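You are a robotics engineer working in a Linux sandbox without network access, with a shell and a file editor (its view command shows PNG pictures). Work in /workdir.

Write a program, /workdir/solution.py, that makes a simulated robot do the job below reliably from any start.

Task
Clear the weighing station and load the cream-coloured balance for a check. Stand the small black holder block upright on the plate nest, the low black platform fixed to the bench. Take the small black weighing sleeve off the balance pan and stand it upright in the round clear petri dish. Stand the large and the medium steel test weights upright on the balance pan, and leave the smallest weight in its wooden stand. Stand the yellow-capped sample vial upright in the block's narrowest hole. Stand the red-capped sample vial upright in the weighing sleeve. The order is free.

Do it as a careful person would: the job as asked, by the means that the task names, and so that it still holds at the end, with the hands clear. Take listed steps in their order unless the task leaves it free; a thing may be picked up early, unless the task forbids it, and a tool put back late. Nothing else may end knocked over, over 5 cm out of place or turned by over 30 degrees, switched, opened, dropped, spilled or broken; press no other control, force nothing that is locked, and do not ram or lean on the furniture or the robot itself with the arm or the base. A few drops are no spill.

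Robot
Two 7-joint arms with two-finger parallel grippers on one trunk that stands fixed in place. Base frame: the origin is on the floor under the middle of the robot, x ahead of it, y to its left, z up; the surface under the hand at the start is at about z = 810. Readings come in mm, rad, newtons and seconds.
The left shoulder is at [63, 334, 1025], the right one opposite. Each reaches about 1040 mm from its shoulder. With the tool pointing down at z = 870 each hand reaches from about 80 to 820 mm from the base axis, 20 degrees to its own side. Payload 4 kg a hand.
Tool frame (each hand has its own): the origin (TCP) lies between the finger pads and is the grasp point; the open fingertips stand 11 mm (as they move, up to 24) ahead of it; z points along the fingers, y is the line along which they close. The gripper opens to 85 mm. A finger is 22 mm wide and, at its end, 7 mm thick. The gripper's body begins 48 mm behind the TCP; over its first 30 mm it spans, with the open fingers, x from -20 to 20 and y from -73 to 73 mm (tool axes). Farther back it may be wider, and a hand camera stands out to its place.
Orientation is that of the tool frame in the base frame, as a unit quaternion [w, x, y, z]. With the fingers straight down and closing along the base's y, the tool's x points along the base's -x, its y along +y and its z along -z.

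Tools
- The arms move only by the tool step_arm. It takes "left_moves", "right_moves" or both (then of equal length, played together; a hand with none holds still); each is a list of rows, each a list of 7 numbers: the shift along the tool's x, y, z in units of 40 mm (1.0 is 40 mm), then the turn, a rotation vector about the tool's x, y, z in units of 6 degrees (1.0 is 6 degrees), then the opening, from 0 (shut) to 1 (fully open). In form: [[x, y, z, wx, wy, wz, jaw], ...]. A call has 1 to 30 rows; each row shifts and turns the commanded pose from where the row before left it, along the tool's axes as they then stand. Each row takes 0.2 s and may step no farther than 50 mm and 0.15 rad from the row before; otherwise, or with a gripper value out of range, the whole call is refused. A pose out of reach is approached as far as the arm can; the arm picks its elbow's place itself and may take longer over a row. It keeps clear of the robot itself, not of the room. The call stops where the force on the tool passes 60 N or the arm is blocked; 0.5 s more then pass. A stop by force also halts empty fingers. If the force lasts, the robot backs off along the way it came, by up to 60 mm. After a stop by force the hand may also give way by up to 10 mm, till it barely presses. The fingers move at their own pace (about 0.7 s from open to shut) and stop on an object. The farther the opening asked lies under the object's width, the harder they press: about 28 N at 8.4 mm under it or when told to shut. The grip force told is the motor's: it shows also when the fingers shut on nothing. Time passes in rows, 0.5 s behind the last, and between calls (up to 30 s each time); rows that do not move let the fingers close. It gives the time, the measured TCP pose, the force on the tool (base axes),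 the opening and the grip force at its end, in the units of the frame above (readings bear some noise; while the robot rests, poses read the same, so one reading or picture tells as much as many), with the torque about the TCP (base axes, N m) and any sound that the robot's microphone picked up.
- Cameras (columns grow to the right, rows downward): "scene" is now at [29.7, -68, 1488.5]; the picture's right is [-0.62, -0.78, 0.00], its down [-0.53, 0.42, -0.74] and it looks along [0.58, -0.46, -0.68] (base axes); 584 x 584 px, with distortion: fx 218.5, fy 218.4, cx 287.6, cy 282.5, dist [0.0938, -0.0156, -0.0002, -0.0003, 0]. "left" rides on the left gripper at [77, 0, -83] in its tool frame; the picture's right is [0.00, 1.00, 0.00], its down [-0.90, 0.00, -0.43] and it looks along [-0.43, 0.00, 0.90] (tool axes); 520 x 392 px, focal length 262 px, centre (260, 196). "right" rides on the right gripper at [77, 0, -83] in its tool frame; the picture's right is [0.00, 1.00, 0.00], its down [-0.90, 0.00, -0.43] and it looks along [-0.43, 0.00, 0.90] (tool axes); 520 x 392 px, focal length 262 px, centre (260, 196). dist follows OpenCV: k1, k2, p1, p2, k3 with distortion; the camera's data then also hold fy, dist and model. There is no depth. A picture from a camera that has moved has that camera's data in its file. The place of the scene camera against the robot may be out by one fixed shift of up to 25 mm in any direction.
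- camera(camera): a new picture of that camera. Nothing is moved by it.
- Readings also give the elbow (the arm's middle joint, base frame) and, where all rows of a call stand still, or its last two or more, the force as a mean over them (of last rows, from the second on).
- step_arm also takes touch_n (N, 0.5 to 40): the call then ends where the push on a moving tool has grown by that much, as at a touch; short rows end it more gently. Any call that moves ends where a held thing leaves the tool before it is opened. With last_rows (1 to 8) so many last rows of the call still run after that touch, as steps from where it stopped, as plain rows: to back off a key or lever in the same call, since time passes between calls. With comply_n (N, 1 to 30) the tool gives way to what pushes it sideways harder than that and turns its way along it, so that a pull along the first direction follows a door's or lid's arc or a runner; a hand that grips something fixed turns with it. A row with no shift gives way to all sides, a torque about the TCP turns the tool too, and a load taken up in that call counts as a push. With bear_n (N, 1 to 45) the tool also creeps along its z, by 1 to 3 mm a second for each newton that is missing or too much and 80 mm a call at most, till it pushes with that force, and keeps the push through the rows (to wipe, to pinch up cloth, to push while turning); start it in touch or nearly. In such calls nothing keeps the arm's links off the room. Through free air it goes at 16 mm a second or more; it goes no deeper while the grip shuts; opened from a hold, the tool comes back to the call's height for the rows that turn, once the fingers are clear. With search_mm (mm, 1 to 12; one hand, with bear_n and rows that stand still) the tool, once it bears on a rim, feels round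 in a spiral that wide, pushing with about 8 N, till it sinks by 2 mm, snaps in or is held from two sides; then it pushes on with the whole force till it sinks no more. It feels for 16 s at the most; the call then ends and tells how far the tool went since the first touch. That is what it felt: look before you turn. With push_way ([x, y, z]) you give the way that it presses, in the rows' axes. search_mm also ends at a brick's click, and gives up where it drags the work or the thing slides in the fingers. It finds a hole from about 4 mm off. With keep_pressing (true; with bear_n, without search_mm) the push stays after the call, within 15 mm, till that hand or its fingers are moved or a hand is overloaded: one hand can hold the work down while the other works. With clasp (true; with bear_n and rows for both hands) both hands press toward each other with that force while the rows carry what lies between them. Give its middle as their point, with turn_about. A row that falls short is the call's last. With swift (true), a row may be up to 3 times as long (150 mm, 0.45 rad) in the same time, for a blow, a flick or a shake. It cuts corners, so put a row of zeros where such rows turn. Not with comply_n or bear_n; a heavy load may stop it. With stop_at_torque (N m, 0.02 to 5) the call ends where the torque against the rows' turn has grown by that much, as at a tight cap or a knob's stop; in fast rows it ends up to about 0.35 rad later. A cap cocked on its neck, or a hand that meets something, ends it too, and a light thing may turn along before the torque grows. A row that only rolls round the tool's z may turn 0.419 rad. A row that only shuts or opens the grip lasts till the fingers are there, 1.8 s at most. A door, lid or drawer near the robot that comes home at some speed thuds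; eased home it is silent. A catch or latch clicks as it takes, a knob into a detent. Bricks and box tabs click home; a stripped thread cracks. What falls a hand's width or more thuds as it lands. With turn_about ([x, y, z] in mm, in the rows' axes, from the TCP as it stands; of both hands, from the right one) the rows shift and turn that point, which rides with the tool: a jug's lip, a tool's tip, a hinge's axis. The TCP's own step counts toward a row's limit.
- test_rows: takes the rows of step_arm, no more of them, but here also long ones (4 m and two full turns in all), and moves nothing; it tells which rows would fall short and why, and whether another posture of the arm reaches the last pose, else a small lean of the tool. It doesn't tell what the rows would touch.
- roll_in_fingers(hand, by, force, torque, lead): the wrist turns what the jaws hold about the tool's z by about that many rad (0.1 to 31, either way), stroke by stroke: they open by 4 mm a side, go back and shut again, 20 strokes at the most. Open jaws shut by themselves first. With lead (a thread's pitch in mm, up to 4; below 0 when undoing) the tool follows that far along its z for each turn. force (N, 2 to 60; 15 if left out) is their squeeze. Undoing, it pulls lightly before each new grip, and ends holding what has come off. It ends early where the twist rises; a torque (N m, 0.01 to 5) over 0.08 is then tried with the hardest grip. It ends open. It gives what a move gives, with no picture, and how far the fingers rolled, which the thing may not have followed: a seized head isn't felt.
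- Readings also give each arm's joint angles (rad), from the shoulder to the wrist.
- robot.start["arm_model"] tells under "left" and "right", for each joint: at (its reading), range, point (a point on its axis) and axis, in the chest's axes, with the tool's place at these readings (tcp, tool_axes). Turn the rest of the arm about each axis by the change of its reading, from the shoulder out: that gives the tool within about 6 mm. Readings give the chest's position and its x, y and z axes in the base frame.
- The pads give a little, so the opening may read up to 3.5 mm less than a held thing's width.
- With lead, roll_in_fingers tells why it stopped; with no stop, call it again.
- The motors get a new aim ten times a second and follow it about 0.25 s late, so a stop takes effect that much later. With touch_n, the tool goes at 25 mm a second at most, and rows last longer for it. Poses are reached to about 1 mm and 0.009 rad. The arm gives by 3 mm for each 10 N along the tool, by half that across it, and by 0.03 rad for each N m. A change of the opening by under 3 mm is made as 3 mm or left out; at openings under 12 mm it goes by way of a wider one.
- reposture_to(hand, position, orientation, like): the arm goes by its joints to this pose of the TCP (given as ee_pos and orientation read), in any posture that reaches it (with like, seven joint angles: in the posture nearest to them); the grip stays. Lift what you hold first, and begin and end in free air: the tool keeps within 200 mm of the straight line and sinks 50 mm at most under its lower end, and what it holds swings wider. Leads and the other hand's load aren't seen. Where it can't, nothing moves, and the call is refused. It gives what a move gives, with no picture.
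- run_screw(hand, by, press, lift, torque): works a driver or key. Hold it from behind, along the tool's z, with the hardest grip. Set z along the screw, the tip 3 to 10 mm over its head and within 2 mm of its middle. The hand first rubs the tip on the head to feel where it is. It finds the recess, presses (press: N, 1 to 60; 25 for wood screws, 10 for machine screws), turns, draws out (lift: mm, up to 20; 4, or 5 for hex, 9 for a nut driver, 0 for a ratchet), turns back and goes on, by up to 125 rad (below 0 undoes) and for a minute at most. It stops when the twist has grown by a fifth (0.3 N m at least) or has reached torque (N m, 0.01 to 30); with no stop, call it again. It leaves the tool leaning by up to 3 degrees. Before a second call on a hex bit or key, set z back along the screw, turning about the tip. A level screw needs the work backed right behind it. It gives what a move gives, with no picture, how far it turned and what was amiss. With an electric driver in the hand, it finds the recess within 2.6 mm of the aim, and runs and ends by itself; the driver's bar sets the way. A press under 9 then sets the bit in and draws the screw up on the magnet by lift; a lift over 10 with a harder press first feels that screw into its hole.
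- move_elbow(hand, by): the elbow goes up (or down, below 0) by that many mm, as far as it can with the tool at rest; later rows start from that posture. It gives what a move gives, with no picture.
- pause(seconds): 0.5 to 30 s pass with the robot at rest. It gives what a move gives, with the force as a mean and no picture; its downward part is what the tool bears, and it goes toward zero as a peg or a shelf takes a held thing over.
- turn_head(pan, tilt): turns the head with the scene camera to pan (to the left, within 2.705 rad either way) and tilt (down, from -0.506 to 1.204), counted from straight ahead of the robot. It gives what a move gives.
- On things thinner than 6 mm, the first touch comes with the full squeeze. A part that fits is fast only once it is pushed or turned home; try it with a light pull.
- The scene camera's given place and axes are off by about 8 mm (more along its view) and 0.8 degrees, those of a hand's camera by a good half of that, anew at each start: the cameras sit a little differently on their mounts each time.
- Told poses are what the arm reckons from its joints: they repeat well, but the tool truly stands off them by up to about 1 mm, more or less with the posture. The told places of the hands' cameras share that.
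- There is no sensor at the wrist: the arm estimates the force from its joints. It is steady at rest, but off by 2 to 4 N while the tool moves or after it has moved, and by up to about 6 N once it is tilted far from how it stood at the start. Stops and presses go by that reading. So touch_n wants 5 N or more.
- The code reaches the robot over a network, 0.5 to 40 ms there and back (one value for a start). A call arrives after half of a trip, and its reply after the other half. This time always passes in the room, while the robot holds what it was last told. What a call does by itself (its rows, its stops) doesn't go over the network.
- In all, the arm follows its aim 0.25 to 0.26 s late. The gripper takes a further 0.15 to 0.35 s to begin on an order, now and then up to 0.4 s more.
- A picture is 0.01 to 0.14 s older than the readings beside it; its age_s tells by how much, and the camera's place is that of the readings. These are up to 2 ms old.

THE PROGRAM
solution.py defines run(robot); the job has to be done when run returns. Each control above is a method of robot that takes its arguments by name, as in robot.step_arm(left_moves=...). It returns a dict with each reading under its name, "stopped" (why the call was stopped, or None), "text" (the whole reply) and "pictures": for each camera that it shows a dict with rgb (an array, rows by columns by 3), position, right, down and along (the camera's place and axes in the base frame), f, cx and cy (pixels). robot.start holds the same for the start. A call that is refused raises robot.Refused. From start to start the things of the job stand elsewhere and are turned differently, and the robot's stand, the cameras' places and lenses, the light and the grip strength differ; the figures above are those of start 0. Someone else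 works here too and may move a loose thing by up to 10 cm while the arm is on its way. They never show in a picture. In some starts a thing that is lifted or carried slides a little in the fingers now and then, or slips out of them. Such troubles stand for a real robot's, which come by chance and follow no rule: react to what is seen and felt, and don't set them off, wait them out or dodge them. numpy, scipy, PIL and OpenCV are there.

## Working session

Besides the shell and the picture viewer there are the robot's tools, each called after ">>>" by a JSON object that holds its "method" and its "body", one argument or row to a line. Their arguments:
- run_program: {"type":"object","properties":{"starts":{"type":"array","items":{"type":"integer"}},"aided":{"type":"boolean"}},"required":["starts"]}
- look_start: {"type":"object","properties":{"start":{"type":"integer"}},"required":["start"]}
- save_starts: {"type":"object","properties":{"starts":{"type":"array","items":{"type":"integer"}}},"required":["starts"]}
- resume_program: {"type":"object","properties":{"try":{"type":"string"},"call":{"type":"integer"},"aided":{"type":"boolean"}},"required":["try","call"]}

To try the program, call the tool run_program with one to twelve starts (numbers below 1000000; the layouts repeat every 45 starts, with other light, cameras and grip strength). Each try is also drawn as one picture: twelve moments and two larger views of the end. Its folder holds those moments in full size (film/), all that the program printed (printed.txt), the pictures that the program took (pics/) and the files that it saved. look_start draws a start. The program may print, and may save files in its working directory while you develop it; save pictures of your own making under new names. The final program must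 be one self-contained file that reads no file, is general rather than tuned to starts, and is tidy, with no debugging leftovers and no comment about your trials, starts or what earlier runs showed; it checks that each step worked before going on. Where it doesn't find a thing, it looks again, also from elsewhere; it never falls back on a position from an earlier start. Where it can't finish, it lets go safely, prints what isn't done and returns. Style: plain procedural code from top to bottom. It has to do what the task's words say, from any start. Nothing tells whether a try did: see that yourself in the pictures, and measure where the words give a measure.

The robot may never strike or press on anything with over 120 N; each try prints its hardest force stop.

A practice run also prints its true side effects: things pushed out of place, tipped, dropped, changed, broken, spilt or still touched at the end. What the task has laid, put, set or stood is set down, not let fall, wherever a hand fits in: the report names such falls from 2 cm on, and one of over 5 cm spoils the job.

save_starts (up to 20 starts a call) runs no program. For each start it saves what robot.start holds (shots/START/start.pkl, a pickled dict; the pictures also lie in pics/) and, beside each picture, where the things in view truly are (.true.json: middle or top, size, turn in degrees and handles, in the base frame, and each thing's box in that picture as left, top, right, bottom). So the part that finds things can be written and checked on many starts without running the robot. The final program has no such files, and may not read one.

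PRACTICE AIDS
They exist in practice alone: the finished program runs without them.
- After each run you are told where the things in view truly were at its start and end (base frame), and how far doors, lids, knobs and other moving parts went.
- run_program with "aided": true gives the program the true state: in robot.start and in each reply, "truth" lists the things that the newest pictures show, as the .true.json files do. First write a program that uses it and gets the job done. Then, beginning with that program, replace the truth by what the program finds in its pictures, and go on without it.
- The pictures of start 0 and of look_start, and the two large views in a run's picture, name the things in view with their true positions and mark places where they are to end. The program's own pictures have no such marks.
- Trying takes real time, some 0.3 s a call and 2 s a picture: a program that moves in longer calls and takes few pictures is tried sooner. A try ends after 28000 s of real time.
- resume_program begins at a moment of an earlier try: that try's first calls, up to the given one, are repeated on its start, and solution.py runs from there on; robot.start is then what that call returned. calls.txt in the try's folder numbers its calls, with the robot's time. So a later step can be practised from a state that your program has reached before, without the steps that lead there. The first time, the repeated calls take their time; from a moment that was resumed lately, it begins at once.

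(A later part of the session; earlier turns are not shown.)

```bash
cd /workdir; cat src/40_move.py src/50_look.py src/60_see.py
```

```text
# ---------------------------------------------------------------- moving

def tool_frame(hand):
    w, x, y, z = state["reading"][hand + "_orientation"]
    return np.array(state["reading"][hand + "_ee_pos"]), Rotation.from_quat([x, y, z, w]).as_matrix()


def pose_now(hand):
    at, axes = tool_frame(hand)
    heading = np.degrees(np.arctan2(axes[0, 1], -axes[1, 1]))
    heading = state["heading"][hand] + wrap(heading - state["heading"][hand])
    return np.r_[at, heading, np.degrees(np.arctan2(axes[2, 0], -axes[2, 2]))]


def finger_gap(hand):
    return state["reading"][hand + "_finger_gap"]


def play(hand, rows, **options):
    for first in range(0, len(rows), 30):
        chunk = [[float(value) for value in (*row, state["gap"][hand] / OPEN)] for row in rows[first:first + 30]]
        state["reading"] = state["robot"].step_arm(**{hand + "_moves": chunk}, **options)
        if state["reading"]["stopped"]:
            return False
    return True


def move(hand, pose, step=36.0, rest=0, **options):
    """Go straight to the pose; True if the hand got there."""
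    at, axes = tool_frame(hand)
    rows = []
    for point in between(pose_now(hand), pose, step, 7.0):
        ahead = axes_of(point[3], point[4])
        spin = np.degrees(Rotation.from_matrix(axes.T @ ahead).as_rotvec())
        rows.append(np.r_[axes.T @ (point[:3] - at) / 40, spin / 6])
        at, axes = point[:3], ahead
    went = play(hand, rows + [np.zeros(6)] * rest, **options)
    state["heading"][hand] = pose[3] if went else pose_now(hand)[3]
    return went and np.abs(pose_now(hand) - pose).max() < 7


def move_exactly(hand, pose, within=0.25):
    went = move(hand, pose, rest=3)
    for _ in range(3):
        if went and np.abs(pose_now(hand) - pose).max() > within:
            went = move(hand, pose, rest=3)
    return went


def set_fingers(hand, gap):
    if gap != state["gap"][hand]:
        state["gap"][hand] = gap
        play(hand, [np.zeros(6)] * 4)


def straighten_arm(hand):
    """Bring an empty arm that has wound itself up back to its plain elbow-up posture."""
    pose = pose_now(hand)
    x, y, z, w = Rotation.from_matrix(axes_of(pose[3], pose[4])).as_quat()
    try:
        state["reading"] = state["robot"].reposture_to(hand=hand, position=pose[:3].tolist(), orientation=[w, x, y, z],
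                                                       like=posture(hand, pose)[2].tolist())
    except state["robot"].Refused:
        pass


def raise_elbow(hand):
    sunk = posture(hand, pose_now(hand))[0][2] - state["reading"][hand + "_elbow"][2]
    if sunk > 30:
        try:
            state["reading"] = state["robot"].move_elbow(hand=hand, by=float(sunk))
        except state["robot"].Refused:
            pass


def high_pose(hand, direction, radius=420.0, tilt=20.0):
    return np.r_[shoulder(hand)[:2] + turned([radius, 0], direction), HIGH, direction, tilt]


def swing(hand, goal):
    """Go round the shoulder to a pose above everything in the room."""
    start = pose_now(hand)
    arc = (bearing(hand, goal) - bearing(hand, start)) / 2
    if abs(arc) > 35:
        middle = high_pose(hand, bearing(hand, start) + arc)
        move(hand, np.r_[middle[:3], (start[3:] + goal[3:]) / 2], step=45)
    return move(hand, goal, step=45)


def rise_high(hand):
    pose = pose_now(hand)
    goal = high_pose(hand, bearing(hand, pose))
    if state["bench"] is None:
        return move(hand, np.r_[goal[:3], pose[3:]])
    return pose[2] > HIGH - 20 or follow(hand, goal)


def park(hand):
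    if not state["parked"][hand]:
        rise_high(hand)
        swing(hand, high_pose(hand, 75.0 * SIDE[hand]))
        joints = np.array(state["reading"][hand + "_joint angles"])
        if abs(joints[[2, 4, 6]]).max() > 1.3 or joints[5] < 0:
            straighten_arm(hand)
        state["parked"][hand] = True


def follow(hand, goal):
    gap = SHAPES[state["held"]]["width"] if state["held"] else state["gap"][hand]
    corners = route(hand, pose_now(hand), goal, gap, state["held"])
    for pose in corners or []:
        if not move(hand, pose):
            return False
        raise_elbow(hand)
    return corners is not None


def travel(hand, goal):
    """Take a hand to a pose by a free path, with the other arm out of the way."""
    park("left" if hand == "right" else "right")
    if state["parked"][hand]:
        state["parked"][hand] = False
        swing(hand, high_pose(hand, bearing(hand, goal)))
    if follow(hand, goal):
        return True
    if state["held"] or not rise_high(hand):
        return False
    straighten_arm(hand)
    return follow(hand, goal)


# ---------------------------------------------------------------- taking pictures

PITCH = np.radians(25.5)
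MOUNT_AT = np.array([77.0, 0.0, -83.5])
MOUNT_AXES = np.array([[0, 1, 0], [-np.cos(PITCH), 0, -np.sin(PITCH)], [-np.sin(PITCH), 0, np.cos(PITCH)]]).T


def told_camera(picture):
    axes = Rotation.from_matrix(np.column_stack([picture["right"], picture["down"], picture["along"]]))
    return np.array(picture["position"]), axes.as_matrix()


def note_told_mount(hand):
    at, axes = tool_frame(hand)
    eye, eye_axes = told_camera(state["reading"]["pictures"][hand])
    state["told mount"][hand] = (axes.T @ (eye - at), axes.T @ eye_axes)


def look(hand):
    """A picture from the hand's camera, with the place of the tool when it was taken."""
    picture = state["robot"].camera(camera=hand)["pictures"][hand]
    eye, eye_axes = told_camera(picture)
    mount_at, mount_axes = state["told mount"][hand]
    axes = eye_axes @ mount_axes.T
    view = dict(hand=hand, rgb=np.asarray(picture["rgb"]), f=picture["f"], centre=np.array([picture["cx"], picture["cy"]]),
                at=eye - axes @ mount_at, axes=axes, gap=finger_gap(hand), held=state["held"])
    state["views"].append(view)
    return view


def viewpoint(point, distance, avoid=()):
    """A hand and a pose from which the camera sees the point well, and not from the places in `avoid`."""
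    best = (np.inf, None, None)
    for hand in SIDE:
        swivel, tilt, far = (a.ravel() for a in np.meshgrid(np.arange(-75, 76, 15.0), np.arange(0, 76, 7.5), [1, 1.25, 1.6]))
        heading = bearing(hand, point) + swivel
        axes = axes_of(heading, tilt)
        eyes = point - distance * far[:, None] * (axes @ MOUNT_AXES @ unit(np.array([0, -0.1, 1])))
        poses = unwound(hand, np.column_stack([eyes - axes @ MOUNT_AT, heading, tilt]))
        hard = strain(hand, poses)
        cost = (hard / 0.7) ** 2 + ((tilt - 22) / 35) ** 2 + (swivel / 100) ** 2 + 2 * (far - 1)
        cost += 0.8 * state["parked"][hand] + 100 * (hard > 0.85) + 100 * (poses[:, 2] < 905)
        cost += 100 * (clearance(hand, poses, OPEN) < 25) + 10 * hidden(eyes, np.asarray(point) + [0, 0, 5])
        for eye in avoid:
            cost += 3 * (np.linalg.norm(unit(eyes - point) - unit(eye - point), axis=1) < 0.3)
        if cost.min() < best[0]:
            best = (cost.min(), hand, poses[cost.argmin()])
    return best[1:] if best[0] < 100 else (None, None)


def hidden(eyes, points):
    """Whether fixed equipment stands between the eyes and the points."""
    start = to_bench(points)
    ray = to_bench(eyes) - start
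    ray = np.where(abs(ray) < 1e-6, 1e-6, ray)
    blocked = np.zeros(ray.shape[:-1], bool)
    for x0, x1, y0, y1, top in FIXTURES[(FIXTURES[:, 4] > 855) & (FIXTURES[:, 4] != 970)]:
        low, high = ([x0 + 3, y0 + 3, 0] - start) / ray, ([x1 - 3, y1 - 3, top - 3] - start) / ray
        blocked |= np.maximum(np.minimum(low, high).max(-1), 0) < np.minimum(np.maximum(low, high).min(-1), 1)
    return blocked


def look_at(point, distance, avoid=()):
    hand, pose = viewpoint(np.asarray(point, float), distance, avoid)
    if hand is None:
        return None
    set_fingers(hand, OPEN)
    return look(hand) if travel(hand, pose) else None


# ---------------------------------------------------------------- the cameras

def mounted(shift):
    """Place and axes of a hand camera in the tool frame, for a small error of its mount."""
    return MOUNT_AT + MOUNT_AXES @ shift[:3], MOUNT_AXES @ Rotation.from_rotvec(np.radians(shift[3:])).as_matrix()


def camera_of(view):
    at, axes = mounted(state["mount"][view["hand"]])
    return view["at"] + view["axes"] @ at, view["axes"] @ axes


def pixels(view, eye, axes, points):
    seen = (points - eye) @ axes
    return view["centre"] + view["f"] * seen[..., :2] / np.maximum(seen[..., 2:], 1)


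def sample(image, uv):
    uv = np.asarray(uv, np.float32)
    return cv2.remap(image, uv[..., 0], uv[..., 1], cv2.INTER_LINEAR)


def finger_edges():
    """Points on the edges of the open fingers, the edges' directions and the sign of their contrast."""
    y, tip, rows = OPEN / 2, 9.5, []
    edges = [((11, y + 1.3, tip - 6), (11, y + 1.3, tip - 35), 16, 1),
             ((11, y + 6.46, tip - 8), (11, y + 6.46, tip - 35), 16, -1),
             ((11, y + 2.3, tip - 3), (11, y + 5.5, tip - 3), 5, 0),
             ((11, y + 2.3, tip - 37), (11, y + 5.5, tip - 37), 5, 1),
             ((-11, y, tip - 6), (-11, y, tip - 33), 12, -1),
             ((6, y, tip), (-6, y, tip), 6, -1)]
    for side in (-1, 1):
        for start, end, count, sign in edges:
            points = np.linspace(start, end, count) * [1, side, 1]
            rows += [[*point, *unit(points[-1] - points[0]), sign * side] for point in points]
    rows = np.array(rows)
    return rows[:, :3], rows[:, 3:6], rows[:, 6]


def calibrate(hand):
    """Find how the camera sits on its mount from the open fingers in its pictures."""
    views = [view for view in state["views"] if view["hand"] == hand and view["gap"] > OPEN - 0.6]
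    grey = cv2.GaussianBlur(np.mean([view["rgb"].mean(2) for view in views], 0).astype(np.float32), (0, 0), 0.7)
    points, tangents, signs = finger_edges()

    def seen(shift, offset=0.0):
        return pixels(views[0], *mounted(shift), points + offset)

    def normals(shift):
        return unit(seen(shift, tangents) - seen(shift))[:, ::-1] * [1, -1]

    shift = np.zeros(6)
    grid = np.mgrid[-11:12, -11:12, -16:17:1.5].reshape(3, -1).T
    uv, soft = seen(shift, -(grid @ MOUNT_AXES.T)[:, None]), cv2.GaussianBlur(np.log(grey + 10), (0, 0), 1.2)
    slope = sample(soft, uv + normals(shift)) - sample(soft, uv - normals(shift))
    shift[:3] = grid[np.tanh(slope * signs / 0.08).sum(1).argmax()]
    for reach in (3, 2, 1.5):
        offsets, normal = np.arange(-reach, reach + 0.01, 0.1), normals(shift)
        uv = seen(shift)[:, None] + normal[:, None] * offsets[:, None]
        rise = sample(grey, uv + 0.7 * normal[:, None]) - sample(grey, uv - 0.7 * normal[:, None])
        rise = cv2.GaussianBlur(np.where(signs[:, None] == 0, abs(rise), rise * signs[:, None]), (0, 0), 3, sigmaY=0.01)
        peak = rise.argmax(1)
        found = uv[np.arange(len(uv)), peak]
        weight = np.clip(rise.max(1) / 20, 0, 1) * (peak > 0) * (peak < len(offsets) - 1)
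        shift = least_squares(lambda s: np.r_[weight * ((seen(s) - found) * normal).sum(1), 0.3 * s[3:]],
                              shift, loss="cauchy", f_scale=0.3).x
    state["mount"][hand] = shift


def open_area(view):
    """1 where the picture shows the room, 0 where it shows the fingers or what they hold."""
    if "open" not in view:
        eye, axes = mounted(state["mount"][view["hand"]])
        y, tip = view["gap"] / 2, fingertip(view["gap"])
        parts = [((-11.5, 11.5), (y - 0.5, y + 7.5), (tip - 0.5, tip - 40)),
                 ((-12, 12), (y + 5, y + 13), (tip - 20, tip - 40)),
                 ((-15, 15), (y - 2, y + 20), (tip - 38, tip - 60)),
                 ((-15, 15), (y + 10, y + 33), (tip - 46, tip - 70)),
                 ((-20, 20), (0, 40), (-42, -75))]
        if view["held"]:
            parts.append(((-1, 1), (0, y), (tip, tip - 30)))
        area = np.ones(view["rgb"].shape[:2], np.float32)
        for part in parts:
            corners = np.array(np.meshgrid(*part)).reshape(3, -1).T
            for side in (-1, 1):
                uv = pixels(view, eye, axes, corners * [1, side, 1])
                cv2.fillConvexPoly(area, cv2.convexHull(np.round(uv).astype(np.int32)), 0)
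        area[:2], area[-2:], area[:, :2], area[:, -2:] = 0, 0, 0, 0
        view["open"] = area
    return view["open"]


def layers_of(view):
    """Brightness, redness and yellowness, all as logarithms, so that light and colour cast matter little."""
    red, green, blue = np.moveaxis(np.log(view["rgb"].astype(np.float32) + 25), 2, 0)
    return np.dstack([np.log(view["rgb"].mean(2, dtype=np.float32) + 10), red - green, green - blue])
```

```bash
cd /workdir; cat src/70_find.py src/80_job0.py
```

```text
# ---------------------------------------------------------------- outlines and matching them to pictures

GREY, RED, YELLOW = 0, 1, 2
DARKER, EITHER, LIGHTER, THIN = -1, 0, 1, 2


def ring(radius, z, count, layer, inside, centre=(0, 0), arc=180, facing=0, weight=1.0, flank=False):
    """Outline rows (x, y, z, normal x, normal y, layer, look of the inner side, weight, on the flank)."""
    angles = np.radians(facing + arc * ((np.arange(count) + 0.5) * 2 / count - 1))
    return [[centre[0] + radius * c, centre[1] + radius * s, z, c, s, layer, inside, weight, flank]
            for c, s in zip(np.cos(angles), np.sin(angles))]


def edge(start, end, z, count, layer, inside, weight=1.0):
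    """A straight outline with its inner side on the left."""
    dx, dy = unit(np.subtract(end, start))
    return [[*point, z, dy, -dx, layer, inside, weight, False] for point in np.linspace(start, end, 2 * count + 1)[1::2]]


def box(x0, x1, y0, y1, z, count, layer, inside, weight=1.0):
    corners = [(x0, y0), (x1, y0), (x1, y1), (x0, y1), (x0, y0)]
    return [row for start, end in zip(corners, corners[1:]) for row in edge(start, end, z, count, layer, inside, weight)]


def flanks(radius, low, high, count, layer, inside):
    """The two sides of an upright cylinder that is seen from +x."""
    return [[0, side * radius, z, 0, side, layer, inside, 1.0, True] for z in np.linspace(low, high, count) for side in (-1, 1)]


def vial_outline(colour):
    return (ring(3.75, 46, 12, colour, DARKER) + ring(7.5, 46, 10, colour, LIGHTER, arc=100, facing=180)
            + ring(7.5, 37, 5, colour, LIGHTER, arc=75) + ring(3.75, 46, 6, GREY, LIGHTER))


def weight_outline(radius, height):
    return (ring(0.88 * radius, height - 1, 18, GREY, LIGHTER, arc=125, facing=180) + ring(0.88 * radius, height - 1, 6, GREY, EITHER, arc=55)
            + ring(radius, 0.72 * height, 6, GREY, LIGHTER, arc=70)
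            + ring(radius, 0, 6, GREY, DARKER, arc=80, flank=True) + flanks(radius, 2, 0.5 * height, 4, GREY, DARKER))


OUTLINES = {name: np.array(rows, np.float32) for name, rows in {
    "block": (ring(8.4, 53, 14, GREY, DARKER, NARROW_HOLE) + ring(11.4, 53, 16, GREY, DARKER, (6.3, -7.8))
              + ring(4.5, 53, 8, GREY, DARKER, (13.5, 15.5)) + ring(4.5, 53, 8, GREY, DARKER, (-13.5, -15.5))
              + box(-23, 23, -25.5, 25.5, 53, 6, GREY, EITHER)),
    "sleeve": (ring(8.3, 22, 16, GREY, DARKER) + ring(9.75, 22, 12, GREY, DARKER, arc=100, facing=180)
               + ring(12.5, 1.5, 12, GREY, EITHER, arc=110) + flanks(9.75, 8, 20, 3, GREY, DARKER)),
    "large weight": weight_outline(11, 39),
    "medium weight": weight_outline(9, 30),
    "yellow vial": vial_outline(YELLOW),
    "red vial": vial_outline(RED),
    "dish": ring(44, 14, 32, GREY, THIN) + ring(43, 2, 16, GREY, THIN),
    "bench": (box(109, 214, -295, -190, BENCH_Z, 5, YELLOW, LIGHTER) + box(118, 205, -286, -199, BENCH_Z, 5, YELLOW, DARKER)
              + box(255.5, 335.5, 431, 495, PAN_Z, 4, GREY, DARKER)
              + edge((226, 397), (360, 397), 856, 8, GREY, LIGHTER) + edge((360, 531), (226, 531), 856, 8, GREY, LIGHTER)
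              + ring(6, NEST_Z, 6, GREY, LIGHTER, (14, 14)) + ring(6, NEST_Z, 6, GREY, LIGHTER, (-14, -14))),
}.items()}
ROUND = [name for name in SHAPES if name != "block"]


def match(views, name, places, spread=0.0, masked=True):
    """How well the outline fits the pictures at each place (x, y, z, turn): about 0 for not at all, 1 at best."""
    outline = OUTLINES[name]
    layer, inside, weight, flank = outline[:, 5:].T
    count = len(outline)
    used = np.unique(layer).astype(int)
    total, support = np.zeros(len(places)), np.zeros(len(places))
    for view in views:
        eye, axes = camera_of(view)
        tops = places[:, :3] + [0, 0, outline[:, 2].max()]
        depth = (tops - eye) @ axes[:, 2]
        rows = np.arange(len(places))
        if name != "bench":
            uv = pixels(view, eye, axes, tops)
            rows = rows[(depth > 60) & (abs(uv - view["centre"]) < view["centre"] + 10).all(1)]
            rows = rows[~hidden(eye, tops[rows])]
        else:
            depth = np.full(len(places), 1.15 * (eye[2] - BENCH_Z))
        if not len(rows):
            continue
        blur = np.clip(0.55 * spread * view["f"] / np.median(depth[rows]), 0.5, 4)
        layers = cv2.GaussianBlur(layers_of(view), (0, 0), blur)
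        for chunk in np.array_split(rows, 1 + len(rows) // 8000):
            ray = eye - places[chunk, :3]
            turn = np.arctan2(ray[:, 1], ray[:, 0]) if name in ROUND else np.radians(places[chunk, 3])
            c, s = np.cos(turn)[:, None], np.sin(turn)[:, None]
            basis = np.stack([c * axes[0] + s * axes[1], c * axes[1] - s * axes[0], 0 * c + axes[2]], -1).astype(np.float32)
            middle = basis @ outline[:, :3].T - (ray @ axes)[:, :, None].astype(np.float32)
            reach = np.maximum(spread, 1.2 * depth[chunk] / view["f"]).astype(np.float32)
            outward = basis[:, :, :2] @ outline[:, 3:5].T * reach[:, None, None]
            seen = np.concatenate([middle - outward, middle + outward, middle], 2)
            u, v = (np.float32(view["centre"][i]) + np.float32(view["f"]) * seen[:, i] / np.maximum(seen[:, 2], 1) for i in (0, 1))
            values = cv2.remap(layers, u, v, cv2.INTER_LINEAR)[:, np.arange(3 * count), np.tile(layer, 3).astype(int)]
            inner, outer, on = values[:, :count], values[:, count:2 * count], values[:, 2 * count:]
            step = np.where(inside == THIN, 3 * abs(on - (inner + outer) / 2) - abs(inner - outer) / 2,
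                            np.where(inside == EITHER, abs(inner - outer), inside * (inner - outer)))
            area = open_area(view) if masked else np.ones_like(open_area(view))
            free = cv2.remap(area, u[:, count:2 * count].copy(), v[:, count:2 * count].copy(), cv2.INTER_NEAREST)
            slant = np.clip((np.hypot(ray[:, 0], ray[:, 1]) / abs(ray[:, 2]) - 0.1) / 0.25, 0, 1)
            shown = free * weight * np.where(flank, slant[:, None], 1)
            total[chunk] += (shown * step / (abs(step) + 0.2)).sum(1) / weight.sum()
            support[chunk] += shown.sum(1) / weight.sum()
    return total / (support + 0.25)


def climb(views, name, place, steps, masked=True):
    """Improve a place by trying its neighbours at ever smaller distances; `steps` are the first ones."""
    steps = np.array(steps, float)
    offsets = np.array(np.meshgrid(*[[-2, -1, 0, 1, 2] if step else [0] for step in steps])).reshape(4, -1).T
    while True:
        places = place + offsets * steps
        scores = match(views, name, places, 0.8 * steps[0], masked)
        place = places[scores.argmax()]
        if steps[0] < 0.15:
            return place, scores.max()
        steps /= 2


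def find_tape(views):
    """The middle and the turn of the square of yellow tape, from a plan of the bench top."""
    x, y = np.meshgrid(np.arange(0, 1600, 3.0), np.arange(-1400, 1400, 3.0))
    floor = np.dstack([x, y, np.full_like(x, BENCH_Z)])
    total, support = 0, 0.3
    for view in views:
        uv = pixels(view, *camera_of(view), floor)
        yellow = cv2.morphologyEx(cv2.GaussianBlur(layers_of(view)[..., YELLOW], (0, 0), 0.8), cv2.MORPH_TOPHAT, np.ones((15, 15)))
        free = sample(open_area(view), uv)
        total, support = total + free * np.minimum(sample(yellow, uv), 0.35), support + free
    plan, best = (total / support).astype(np.float32), (-np.inf, None)
    cells = np.dstack(np.meshgrid(*[np.arange(-90, 91, 3.0)] * 2))
    for turn in np.arange(0, 90, 3.0):
        out = abs(abs(turned(cells, -turn)).max(-1) - 48)
        kernel = (out < 4) / (out < 4).sum() - (abs(out - 12) < 4) / (abs(out - 12) < 4).sum()
        _, score, _, (column, row) = cv2.minMaxLoc(cv2.filter2D(plan, -1, kernel))
        if score > best[0]:
            best = (score, np.array([x[row, column], y[row, column], turn]))
    return best[1]


def fit_bench(views):
    """The bench frame (x, y, turn) that fits the pictures best, and its score."""
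    tape = find_tape(views)
    turns = (tape[2] + np.arange(0, 360, 90)[:, None] + np.arange(-5, 5.1, 0.4)).ravel()
    places = np.array([[*(tape[:2] - turned([161.5, -242.5], turn)), 0, turn] for turn in turns])
    place, score = climb(views, "bench", places[match(views, "bench", places, 4).argmax()], [2.4, 2.4, 0, 0.3])
    return np.array([place[0], place[1], wrap(place[3])]), score


# ---------------------------------------------------------------- the job

def begin(robot):
    state.clear()
    state.update({"robot": robot, "reading": robot.start, "bench": None, "things": {}, "held": None, "views": [],
                  "failures": {}, "heading": {}, "gap": {}, "parked": {}, "told mount": {}, "mount": {}})
    for hand in SIDE:
        note_told_mount(hand)
        spin = np.degrees(robot.start[hand + "_joint angles"][6])
        state["heading"][hand] = bearing(hand, tool_frame(hand)[0]) - SIDE[hand] * spin
        state["gap"][hand], state["parked"][hand] = OPEN, False
    for hand in SIDE:
        rise_high(hand)


def scan_room(hand):
    park("left" if hand == "right" else "right")
    state["parked"][hand] = False
    for direction in (45, 5, -35):
        swing(hand, high_pose(hand, direction * SIDE[hand], 450, 48))
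        look(hand)


SURVEY = [(-70, 500), (-40, 330), (-70, 150), (-40, -60), (130, -130), (300, -80), (340, 110), (150, 100), (140, 290), (330, 290), (280, 470), (110, 540)]


def survey():
    for x, y in SURVEY:
        look_at(from_bench([x, y, BENCH_Z + 20]), 300)


def targets(name):
    things = state["things"]
    if name == "sleeve":
        return [np.r_[things["dish"]["at"][:2], DISH_Z]]
    if name == "block":
        return [from_bench([0, 0, NEST_Z])]
    if name == "red vial":
        return [things["sleeve"]["at"] + [0, 0, 3]]
    if name == "yellow vial":
        block = things["block"]
        return [placed([*NARROW_HOLE, block["at"][2] + 25], np.r_[block["at"][:2], block["turn"]])]
    other = things.get("medium weight" if name == "large weight" else "large weight")
    if other is not None and other["at"][2] > PAN_Z - 10:
        spots = [(-19, -11), (-19, 11)]
    else:
        spots = [(15, -9), (15, 9)]
    return [from_bench([*(PAN + spot), PAN_Z]) for spot in spots]


def reachable(hand, options, gap, load=None):
    options = np.array(options)
    good = (strain(hand, options) < 1) & (clearance(hand, options, gap, load=load) > 6)
    return options[good.argmax()] if good.any() else None


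def carry(name, plan):
    hand, shape, things = plan["hand"], SHAPES[name], state["things"]
    pick, place = plan["pick"], plan["place"]
    over = shape["height"] - shape["grip"] + 10
    set_fingers(hand, ready_gap(name))
    first = reachable(hand, [shifted(pick, up, back) for up, back in ((over + 45, 45), (over + 45, 0), (over + 30, 45), (over + 15, 20), (over, 0))], ready_gap(name))
    note("pick", name, hand, pick, place, plan["cost"], plan["final"])
    if not travel(hand, first):
        return note("travel failed")
    for up in (None, over, over):
        if up: move(hand, shifted(pick, up))
        found = locate(name, [look(hand)], things[name]["at"])
        if found is None:
            return note("lost", name)
        shift = np.linalg.norm(found["at"] - things[name]["at"])
        things[name] = found
        if shift > 15:
            return note("moved", name, shift)
        pick = grip_poses(hand, name, found["at"], [pick[3]], [pick[4]])[0]
    move(hand, pick, step=12, rest=1)
    found = locate(name, [look(hand)], things[name]["at"])
    set_fingers(hand, 0.0)
    look(hand)
    if abs(finger_gap(hand) - shape["width"]) > 8:
        set_fingers(hand, ready_gap(name)); move(hand, shifted(pick, over))
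        return note("empty")
    state["held"] = name
    ok = move(hand, shifted(pick, 15), step=8)
    look(hand)
    goal = reachable(hand, [shifted(place, up, back) for up, back in ((50, 45), (50, 25), (60, 0), (40, 0))], shape["width"], name)
    if ok:
        for pose in route(hand, pose_now(hand), goal, shape["width"], name):
            ok = move(hand, pose); look(hand)
            if not ok: break
            raise_elbow(hand)
    if not ok:
        note("carry stopped", state["reading"]["text"][:300])
        state["held"] = None
        set_fingers(hand, OPEN); look(hand)
        p = pose_now(hand); move(hand, shifted(p, 30, 20)); look(hand)
        del things[name]
        survey(); refresh()
        return
    depth = {"yellow vial": 28, "red vial": 19}.get(name, 0) if plan["final"] else 0
    holder = {"yellow vial": "block", "red vial": "sleeve", "sleeve": "dish"}.get(name)
    if holder and plan["final"]:
        found = locate(holder, state["views"][-1:], things[holder]["at"])
        if found is not None:
            things[holder] = found; plan["target"] = targets(name)[0]
            place = grip_poses(hand, name, plan["target"], [place[3]], [place[4]])[0]
    if depth:
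        move(hand, shifted(place, depth + 8, 28)); look(hand)
        move(hand, shifted(place, depth + 8))
        for dx, dy in [(0, 0)] + [turned([1.0, 0], a) for a in range(0, 360, 60)] + [turned([1.8, 0], a) for a in range(30, 390, 60)]:
            aim = place + [dx, dy, 0, 0, 0]
            move_exactly(hand, shifted(aim, depth + 2.5)); look(hand)
            if move(hand, shifted(aim, depth - 5), step=0.8, touch_n=6):
                break
            look(hand)
            move(hand, shifted(pose_now(hand), 4))
        move(hand, shifted(aim, 3), step=3, touch_n=10)
        move(hand, shifted(aim, -1), step=0.8, touch_n=6)
    else:
        move(hand, shifted(place, 22)); look(hand)
        move(hand, shifted(place, 4), step=4, touch_n=6)
        move(hand, shifted(place, -1), step=0.8, touch_n=6)
    look(hand)
    set_fingers(hand, ready_gap(name))
    state["held"] = None
    things[name] = dict(at=plan["target"], turn=things[name]["turn"] + place[3] - pick[3])
    move(hand, shifted(pose_now(hand), over), step=12)
    found = locate(name, [look(hand)], things[name]["at"])
    if found is not None:
        things[name] = found
    return plan["final"]


def run(robot):
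    begin(robot)
    scan_room("right" if robot.start["head pan, tilt"][0] < 0.3 else "left")
    find_bench()
    survey()
    refresh()
    todo = [n for n in SHAPES if n != "dish"]
    for _ in range(14):
        ready = [n for n in todo if n in state["things"] and {"yellow vial": "block", "block": "-", "sleeve": "-"}.get(n, "sleeve") not in todo]
        if not ready: break
        name, plan = min([(n, plan_carry(n, targets(n))) for n in ready], key=lambda a: max(a[1]["cost"], 1.2))
        if not np.isfinite(plan["cost"]): break
        if carry(name, plan): todo.remove(name)
    for p in ([0, 0, 880], [*PAN, 880], to_bench(state["things"]["dish"]["at"])):
        look_at(from_bench(p), 200)
    for hand in SIDE: park(hand)
    print("left to do", todo)
```

```bash
cd /workdir; cat dev/wrap.py dev/aid.py dev/data.py dev/off.py dev/offplan.py dev/crops.py dev/mont.py dev/lg dev/layouts.py
```

```text
# ======================= development wrapper
import pickle, time, traceback, types
LOG = open("log.txt", "w"); SHOTS = []; TRUTH = {}
def fmt(a):
    if isinstance(a, (np.ndarray, list, tuple)) and len(a) and not isinstance(a[0], (str, dict)): return str(np.round(np.array(a, float), 1).tolist()).replace(" ", "")
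    if isinstance(a, (float, np.floating)): return "%.2f" % a
    return str(a)
def note(*a):
    print("## t%.0f p%d" % (state["reading"]["time"], len(SHOTS) - 1), *[fmt(x) for x in a], file=LOG, flush=True)
def spy(robot):
    n = [0]
    def hook(name):
        def call(**k):
            n[0] += 1
            try: r = getattr(robot, name)(**k)
            except robot.Refused as e:
                print(n[0], name, "REFUSED", e, file=LOG, flush=True); raise
            if name == "camera":
                SHOTS.append(dict(call=n[0], truth=r.get("truth"), cam=k["camera"]))
                return r
            h = k.get("hand") or ("left" if "left_moves" in k else "right")
            rows = k.get(h + "_moves")
            if rows is None or any(any(x[:6]) for x in rows) or len(rows) > 1 or r["stopped"]:
                extra = [l for l in r["text"].split("\n") if not l.startswith(("time", "left", "right", "chest", "head"))]
                print(n[0], name[:4], h[0], len(rows or []), "t%.1f" % r["time"], fmt(r[h + "_ee_pos"]), "F", fmt(r[h + "_contact_force"]), "gap", r[h + "_finger_gap"], r[h + "_grip_force"],
                      "q", fmt(r[h + "_joint angles"]), (r["stopped"] or "")[:110], " | ".join(l for l in extra if not l.startswith("stopped"))[:200], file=LOG, flush=True)
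            return r
        return call
    return types.SimpleNamespace(start=robot.start, Refused=robot.Refused, **{m: hook(m) for m in ("step_arm", "camera", "pause", "reposture_to", "move_elbow", "test_rows")})
_look = look
def look(hand):
    v = _look(hand); SHOTS[-1].update({k: x for k, x in v.items() if k != "rgb"}); v["truth"] = SHOTS[-1]["truth"]; v["index"] = len(SHOTS) - 1
    SHOTS[-1]["time"] = state["reading"]["time"]
    return v
_run = run
def run(robot):
    t = time.time()
    try: _run(spy(robot))
    except Exception: traceback.print_exc(); traceback.print_exc(file=LOG)
    keep = [{k: x for k, x in s.items() if k in ("call", "truth", "hand", "f", "centre", "at", "axes", "gap", "held", "time")} for s in SHOTS]
    pickle.dump(dict(shots=keep, bench=state["bench"], mount=state["mount"], truth0=robot.start.get("truth")), open("shots.pkl", "wb"))
    print("real %.0f s, cpu %.0f s, %d pictures" % (time.time() - t, time.process_time(), len(SHOTS)))
NAMES = {"vial holder block": "block", "weighing sleeve": "sleeve", "petri dish": "dish", "hundred gram test weight": "large weight", "fifty gram test weight": "medium weight"}
def truth_of(view):
    out = {}
    for t in view["truth"] or []:
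        n = NAMES.get(t["name"])
        if t["name"] == "sample vial":
            c = np.array(t["centre"]); known = {k: state["things"][k]["at"] for k in ("red vial", "yellow vial") if k in state["things"]}
            b = to_bench(c)
            if b[1] < -185 and b[0] < -80: continue
            n = "yellow vial" if b[1] < 162 and (b[1] < 135 or b[0] > -70) else "red vial"
            if "red vial" in known and np.linalg.norm(known["red vial"][:2] - c[:2]) < 8: n = "red vial"
            if state["held"] and "vial" in state["held"] and np.linalg.norm(c - view["at"]) < 45: n = state["held"]
        if n:
            p = np.array(t.get("centre", t.get("top")), float)
            z = t["foot_top_z"][0] if "foot_top_z" in t else p[2] - (3 if n == "sleeve" else 4)
            out[n] = dict(at=np.r_[p[:2], z], turn=t["yaw"], tilt=t.get("tilt", 0))
    return out
def find_bench():
    for v in [dict(truth=state["robot"].start["truth"])] + state["views"]:
        for t in v["truth"]:
            if t["name"] == "plate nest": state["bench"] = np.r_[t["top"][:2], t["yaw"]]
def refresh():
    for v in state["views"][-12:]:
        state["things"].update(truth_of(v))
    for n in list(state["things"]):
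        if state["things"][n].get("tilt", 0) > 10: note("lying", n); del state["things"][n]
def locate(name, views, near):
    return truth_of(views[-1]).get(name)
import pickle,glob,numpy as np,cv2,os
def load(d,img=True):
    D=pickle.load(open(d+'/shots.pkl','rb'))
    files=sorted((f for f in glob.glob(d+'/pics/*.png') if not os.path.basename(f).startswith('000_')),key=lambda f:int(os.path.basename(f).split('_')[0]))
    for i,s in enumerate(D['shots']):
        s['index']=i; s['run']=d; s['file']=files[i]
        if img: s['rgb']=np.ascontiguousarray(cv2.imread(s['file'])[:,:,::-1])
    return D
KEY={'block':'vial holder block','sleeve':'weighing sleeve','large weight':'hundred gram test weight','medium weight':'fifty gram test weight','red vial':'sample vial','yellow vial':'sample vial'}
def inhand(d):
    D=load(d,False); last=None; out=[]
    for s in D['shots']:
        if s['held']:
            c=[t for t in s['truth'] if t['name']==KEY[s['held']]]
            if not c: continue
            t=min(c,key=lambda t:np.linalg.norm(np.array(t.get('centre',t.get('top')))-s['at']))
            o=s['axes'].T@(np.array(t.get('centre',t.get('top')))-s['at'])
            if last is None or last[0]!=s['held']: last=(s['held'],o)
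            if np.linalg.norm(o-last[1])>1.9 or t.get('tilt',0)>1: out.append((s['index'],s['held'],np.round(o-last[1],1).tolist(),t.get('tilt')))
        else: last=None
    return out
if __name__=='__main__':
    import sys
    for d in sys.argv[1:]: print(d,inhand(d)[:12])
import sys,time; sys.path.insert(0,'/workdir/dev')
from data import *
from mont import mont
exec(''.join(open(f).read() for f in sorted(glob.glob('/workdir/src/[1-7]*.py'))))
np.set_printoptions(suppress=True,precision=2,linewidth=200)
NAMES = {"vial holder block": "block", "weighing sleeve": "sleeve", "petri dish": "dish", "hundred gram test weight": "large weight", "fifty gram test weight": "medium weight"}
def truth_of(v):
    out={}
    for t in v['truth'] or []:
        n=NAMES.get(t['name']); p=np.array(t.get('centre',t.get('top',[0,0,0])),float)
        if t['name']=='sample vial':
            b=to_bench(p)
            if b[1]<-185 and b[0]<-80: continue
            uv=pixels(v,*camera_of(v),p+[0,0,20])
            if not(8<uv[0]<512 and 8<uv[1]<384): continue
            pa=layers_of(v)[int(uv[1])-7:int(uv[1])+8,int(uv[0])-7:int(uv[0])+8]; pa=pa-np.median(layers_of(v)[::9,::9],(0,1))
            r,y=np.percentile(pa[...,1],85),np.percentile(pa[...,2],85)
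            if max(r,y)<.15: continue
            n='red vial' if r>y else 'yellow vial'
        if n:
            z=t['foot_top_z'][0] if 'foot_top_z' in t else p[2]-(3 if n=='sleeve' else 4)
            out[n]=np.r_[p[:2],z,t['yaw'],t.get('tilt',0)]
    return out
def setup(d):
    D=load(d); state.clear(); V=D['shots']
    state.update(bench=D['bench'],views=list(V),mount={},things={},held=None,failures={},parked={'left':False,'right':False})
    for h in SIDE:
        rgb=np.ascontiguousarray(cv2.imread(f'{d}/pics/000_{h}.png')[:,:,::-1])
        state['views'].append(dict(hand=h,rgb=rgb,gap=85.2,f=V[0]['f'],centre=V[0]['centre'])); calibrate(h)
    state['views']=V
    return V
def overlay(v,name,place,half=40,size=256,g=.7):
    eye,axes=camera_of(v); o=OUTLINES[name]; p=np.array(place[:3]); turn=np.degrees(np.arctan2(*(eye-p)[1::-1])) if name in ROUND else place[3]
    P=turned(o[:,:3],turn)+p; uv=pixels(v,eye,axes,P); c=uv.mean(0); k=size/2/(half*v['f']/((P.mean(0)-eye)@axes[:,2]))
    im=cv2.warpAffine(v['rgb'],np.array([[k,0,size/2-k*c[0]],[0,k,size/2-k*c[1]]]),(size,size),flags=cv2.INTER_CUBIC); im=(255*(im/255.)**g).astype(np.uint8)
    for q,r in zip((uv-c)*k+size/2,o): cv2.circle(im,tuple(int(round(a*4)) for a in q),5,{-1:(0,160,255),0:(0,255,0),1:(255,60,255),2:(255,255,0)}[int(r[6])],-1,cv2.LINE_AA,2)
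    return im
import sys,time; sys.path.insert(0,'/workdir/dev')
from layouts import layout
exec(''.join(open('/workdir/src/'+f).read() for f in ['10_head.py','20_room.py','30_plan.py']))
np.set_printoptions(suppress=True,precision=1,linewidth=200)
NM={'block':'block','sleeve':'sleeve','w100':'large weight','w50':'medium weight','yellow':'yellow vial','red':'red vial','dish':'dish'}
def setup(s):
    L=layout(s); state.update(bench=np.r_[L['nest'][0][:2],L['nest'][1]],things={},held=None,failures={})
    for k,n in NM.items():
        if k in L: state['things'][n]=dict(at=np.r_[L[k][0][:2],PAN_Z if k=='sleeve' else BENCH_Z],turn=L[k][1])
    if 'dish' not in L: state['things']['dish']=dict(at=from_bench([250,50,810]),turn=0)
    if 'sleeve' not in L: state['things']['sleeve']=dict(at=from_bench([*PAN,PAN_Z]),turn=0)
def targets(n):
    T=state['things']
    if n=='sleeve': return [np.r_[T['dish']['at'][:2],DISH_Z]]
    if n=='block': return [from_bench([0,0,NEST_Z])]
    if n=='red vial': return [T['sleeve']['at']+[0,0,3]]
    if n=='yellow vial': return [placed([*NARROW_HOLE,NEST_Z+25],np.r_[T['block']['at'][:2],T['block']['turn']])]
    o=T.get('medium weight' if n[0]=='l' else 'large weight')
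    if o is not None and o['at'][2]>850: return [p for p in from_bench([[*(PAN+d),PAN_Z] for d in [(-19,-11),(-19,11)]])]
    return list(from_bench([[*(PAN+d),PAN_Z] for d in [(15,-9),(15,9)]]))
if __name__=='__main__':
  for s in eval(sys.argv[1]):
    setup(s); T=state['things']; todo=[n for n in NM.values() if n in T and n!='dish']; out=[]; t0=time.time()
    while todo and len(out)<10:
        ready=[n for n in todo if not({'yellow vial':'block','block':'-','sleeve':'-'}.get(n,'sleeve') in todo)]
        for n in ready:
            p=plan_carry(n,targets(n))
            if p['cost']<4.5: break
        else:
            n,p=min([(n,plan_carry(n,targets(n))) for n in ready],key=lambda a:a[1]['cost'])
        if not np.isfinite(p['cost']): out.append('FAIL '+','.join(ready)); break
        state['held']=n
        r=route(p['hand'],shifted(p['pick'],30),shifted(p['place'],45),SHAPES[n]['width'],n); state['held']=None
        out.append(f"{n[:3]}:{p['hand'][0]}{p['pick'][4]:.0f}/{p['cost']:.1f}"+('' if p['final'] else 'R')+(' NOROUTE' if r is None else ''))
        T[n]=dict(at=p['target'],turn=T[n]['turn']+p['place'][3]-p['pick'][3])
        if p['final']: todo.remove(n)
    print(s,int(state['bench'][2]),' '.join(out),'%.0fs'%(time.time()-t0),flush=True)
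import sys; sys.path.insert(0,'/workdir/dev')
from data import *
from mont import mont
P=np.radians(25.5); MA=np.array([[0,1,0],[-np.cos(P),0,-np.sin(P)],[-np.sin(P),0,np.cos(P)]]).T
def crop(s,p,half,size=128,g=.75):
    q=(np.array(p)-(s['at']+s['axes']@[77,0,-83.5]))@(s['axes']@MA)
    if q[2]<20: return None,0
    uv=s['centre']+s['f']*q[:2]/q[2]; h=half*s['f']/q[2]
    if not(10<uv[0]<510 and 10<uv[1]<380): return None,0
    k=size/2/h; im=cv2.warpAffine(s['rgb'],np.array([[k,0,size/2-k*uv[0]],[0,k,size/2-k*uv[1]]]),(size,size),flags=cv2.INTER_CUBIC)
    return (255*(im/255.)**g).astype(np.uint8),q[2]
if __name__=='__main__':
    name,half,lo,hi,n=sys.argv[1],*map(float,sys.argv[2:6]); ims=[];lab=[]
    for d in sys.argv[6:]:
        D=load(d); got=[]
        for s in D['shots']:
            for t in s['truth']:
                if name in t['name']:
                    im,z=crop(s,t.get('centre',t.get('top')),half)
                    if im is not None and lo<z<hi: got.append((im,f"{d.split('start')[1]}:{s['index']}"))
        for i in np.linspace(0,len(got)-1,int(n)).astype(int): ims.append(got[i][0]); lab.append(got[i][1])
    mont(ims,12,'/tmp/m.png',1,lab)
import sys,pickle,numpy as np,cv2
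def mont(ims,cols,out,scale=1,labels=None):
    h=max(i.shape[0] for i in ims); w=max(i.shape[1] for i in ims)
    rows=-(-len(ims)//cols); W=np.zeros((rows*h,cols*w,3),np.uint8)
    for k,i in enumerate(ims):
        y,x=k//cols*h,k%cols*w; W[y:y+i.shape[0],x:x+i.shape[1]]=i
        if labels: cv2.putText(W,str(labels[k]),(x+3,y+14),0,0.5,(0,255,0),1)
    if scale!=1: W=cv2.resize(W,None,fx=scale,fy=scale,interpolation=cv2.INTER_CUBIC if scale>1 else cv2.INTER_AREA)
    cv2.imwrite(out,W[:,:,::-1])
if __name__=='__main__':
    L=pickle.load(open(sys.argv[1],'rb')); idx=eval(sys.argv[2]); g=float(sys.argv[5]) if len(sys.argv)>5 else 1
    mont([(255*(L[i]['rgb']/255.)**g).astype(np.uint8) for i in idx],int(sys.argv[3]),'/tmp/m.png',float(sys.argv[4]),list(idx))
#!/bin/bash
# lg run from to : log lines between call numbers
awk -v a=$2 -v b=$3 '{ if ($1 ~ /^[0-9]+$/) n=$1; if (n>=a && n<=b) print }' $1/log.txt | grep -vE '^(left|right)_' | sed 's/q \[[^]]*\]//; s/stopped in row/STOP/; s/(\(right\|left\) hand): //; s/the force on the tool changed.*/touch/' | cut -c1-${4:-200}
import json,pickle,numpy as np
def layout(s):
    T={}
    for c in ['scene','right','left']:
        for t in json.load(open(f'/workdir/shots/{s}/pics/000_{c}.true.json'))['things']:
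            p=tuple(t.get('centre',t.get('top')))
            T[(t['name'],p)]=t
    L={}
    short={'vial holder block':'block','plate nest':'nest','weighing pan':'pan','weighing sleeve':'sleeve','petri dish':'dish','hundred gram test weight':'w100','fifty gram test weight':'w50'}
    n=[t for k,t in T.items() if k[0]=='plate nest'][0]
    a=np.radians(n['yaw']); R=np.array([[np.cos(a),np.sin(a)],[-np.sin(a),np.cos(a)]]); o=np.array(n['top'][:2])
    vs=[]
    for (name,p),t in T.items():
        if name in short: L[short[name]]=(np.array(p),t['yaw'])
        if name=='sample vial': vs.append(np.array(p))
    vs.sort(key=lambda p:(R@(p[:2]-o))[1]-0.8*(R@(p[:2]-o))[0])
    if len(vs)==2: L['yellow']=(vs[0],0); L['red']=(vs[1],0)
    elif len(vs)==1: L['red']=(vs[0],0)
    return L
```

```bash
cd /workdir; cat /tmp/t.py /tmp/t2.py; ls runs/008_start1 runs/008_start1/pics | head -40; cat shots/1/*.true.json | head -60; ls shots/1
```

```text
exec(open('/workdir/dev/off.py').read())
rec=[]; ims={}
for d in sorted(glob.glob('runs/00[78]*')):
    V=setup(d)
    for v in V[3:]:
        eye,axes=camera_of(v)
        for n,t in truth_of(v).items():
            if n==v['held'] or t[4]>2: continue
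            top=t[:3]+[0,0,SHAPES[n]['height']]; dist=np.linalg.norm(top-eye)
            if dist>420: continue
            uv=pixels(v,eye,axes,top)
            if not(30<uv[0]<490 and 30<uv[1]<360) or sample(open_area(v),uv[None,None])[0,0]<1 or hidden(eye,top[None])[0]: continue
            if n=='sleeve' and 'red vial' in truth_of(v) and np.linalg.norm(truth_of(v)['red vial'][:2]-t[:2])<5: continue
            p,s=climb([v],n,t[:4],[1.6,1.6,0,2 if n=='block' else 0])
            ang=np.degrees(np.arccos((eye-top)[2]/dist)); e=p-t[:4]
            rec.append((n,d,v['index'],dist,ang,s,*e,*(axes.T@e[:3])))
            if dist<230: ims.setdefault(n,[]).append((v,p))
pickle.dump(rec,open('/tmp/rec.pkl','wb'))
for n in SHAPES:
    R=np.array([r[3:] for r in rec if r[0]==n])
    for lo,hi in ((0,150),(150,230),(230,420)):
        r=R[(R[:,0]>lo)&(R[:,0]<=hi)]
        if len(r): print(n,lo,len(r),'score',np.percentile(r[:,2],[0,10,50]),'err',np.percentile(np.hypot(r[:,3],r[:,4]),[50,90,100]),'cam bias',np.median(r[:,7:9],0),'turn',np.percentile(abs(r[:,6]),[50,100]))
o=[]
for n,h in [('block',42),('sleeve',24),('large weight',28),('red vial',26),('dish',56)]:
    for i in np.linspace(0,len(ims[n])-1,6).astype(int): o.append(overlay(*ims[n][i][:1],n,ims[n][i][1],h))
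mont(o,6,'/tmp/m.png')
exec(open('/workdir/dev/off.py').read())
rec=pickle.load(open('/tmp/rec.pkl','rb')); obs=[]; keys={}; mounts={}
for d in sorted({r[1] for r in rec}):
    V=setup(d)
    for h in SIDE: mounts[d,h]=state['mount'][h].copy()
    for r in rec:
        if r[1]!=d or r[0] not in('block','red vial','yellow vial') or r[5]<.35 or r[4]>45: continue
        v=V[r[2]]; t=truth_of(v)[r[0]]; top=t[:3]+np.array(r[6:9])+[0,0,SHAPES[r[0]]['height']]
        k=keys.setdefault((d,r[0],*t[:3]),len(keys)); obs.append((d,v['hand'],k,pixels(v,*camera_of(v),top),v['at'],v['axes'],r[3],t[:3]+[0,0,SHAPES[r[0]]['height']],r[0]=='block'))
mk={k:i for i,k in enumerate(sorted({o[:2] for o in obs}))}; n=len(keys); m=len(mk)
K=np.array([o[2] for o in obs]); MI=np.array([mk[o[:2]] for o in obs]); UV=np.array([o[3] for o in obs]); AT=np.array([o[4] for o in obs]); AX=np.array([o[5] for o in obs]); T=np.array([o[7] for o in obs]); DI=np.array([o[6] for o in obs]); B=np.array([o[8] for o in obs])
M0=np.array([mounts[k] for k in mk])
def res(x,per):
    g=x[:6]; dz=x[6:8]; P=x[8:8+3*n].reshape(n,3); pm=x[8+3*n:].reshape(m,6); sh=(M0+g+per*pm)[MI]
    eye=AT+np.einsum('nij,nj->ni',AX,MOUNT_AT+sh[:,:3]@MOUNT_AXES.T); ax=AX@MOUNT_AXES@Rotation.from_rotvec(np.radians(sh[:,3:])).as_matrix()
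    q=np.einsum('nij,ni->nj',ax,T+P[K]+np.outer(np.where(B,dz[0],dz[1]),[0,0,1])-eye); r=(np.array([260,196])+261.6*q[:,:2]/q[:,2:]-UV)*DI[:,None]/261.6
    return np.r_[r.ravel()/.4,P.ravel()/1,dz/.5,(pm/[.7,.7,1,.2,.2,.2]).ravel()]
for per in (0,1):
    s=least_squares(res,np.zeros(8+3*n+6*m),args=(per,),loss='soft_l1'); r=s.fun[:2*len(obs)].reshape(-1,2)*.4
    print(per,len(obs),'g',s.x[:8],'rms',np.median(abs(r),0)*1.48,'P',s.x[8:8+3*n].reshape(n,3).std(0))
    if per:
        for k,i in mk.items(): print(k,(MI==i).sum(),s.x[8+3*n:].reshape(m,6)[i],M0[i,3:])
runs/008_start1:
calls.txt
film
film.png
log.txt
pics
printed.txt
shots.pkl
solution.py

runs/008_start1/pics:
000_left.json
000_left.png
000_right.json
000_right.png
000_scene.json
000_scene.png
010_right.json
010_right.png
012_right.json
012_right.png
015_right.json
015_right.png
017_right.json
017_right.png
019_right.json
019_right.png
022_right.json
022_right.png
024_right.json
024_right.png
026_right.json
026_right.png
029_right.json
029_right.png
031_right.json
031_right.png
033_right.json
033_right.png
036_right.json
pics
start.pklcat: 'shots/1/*.true.json': No such file or directory
```

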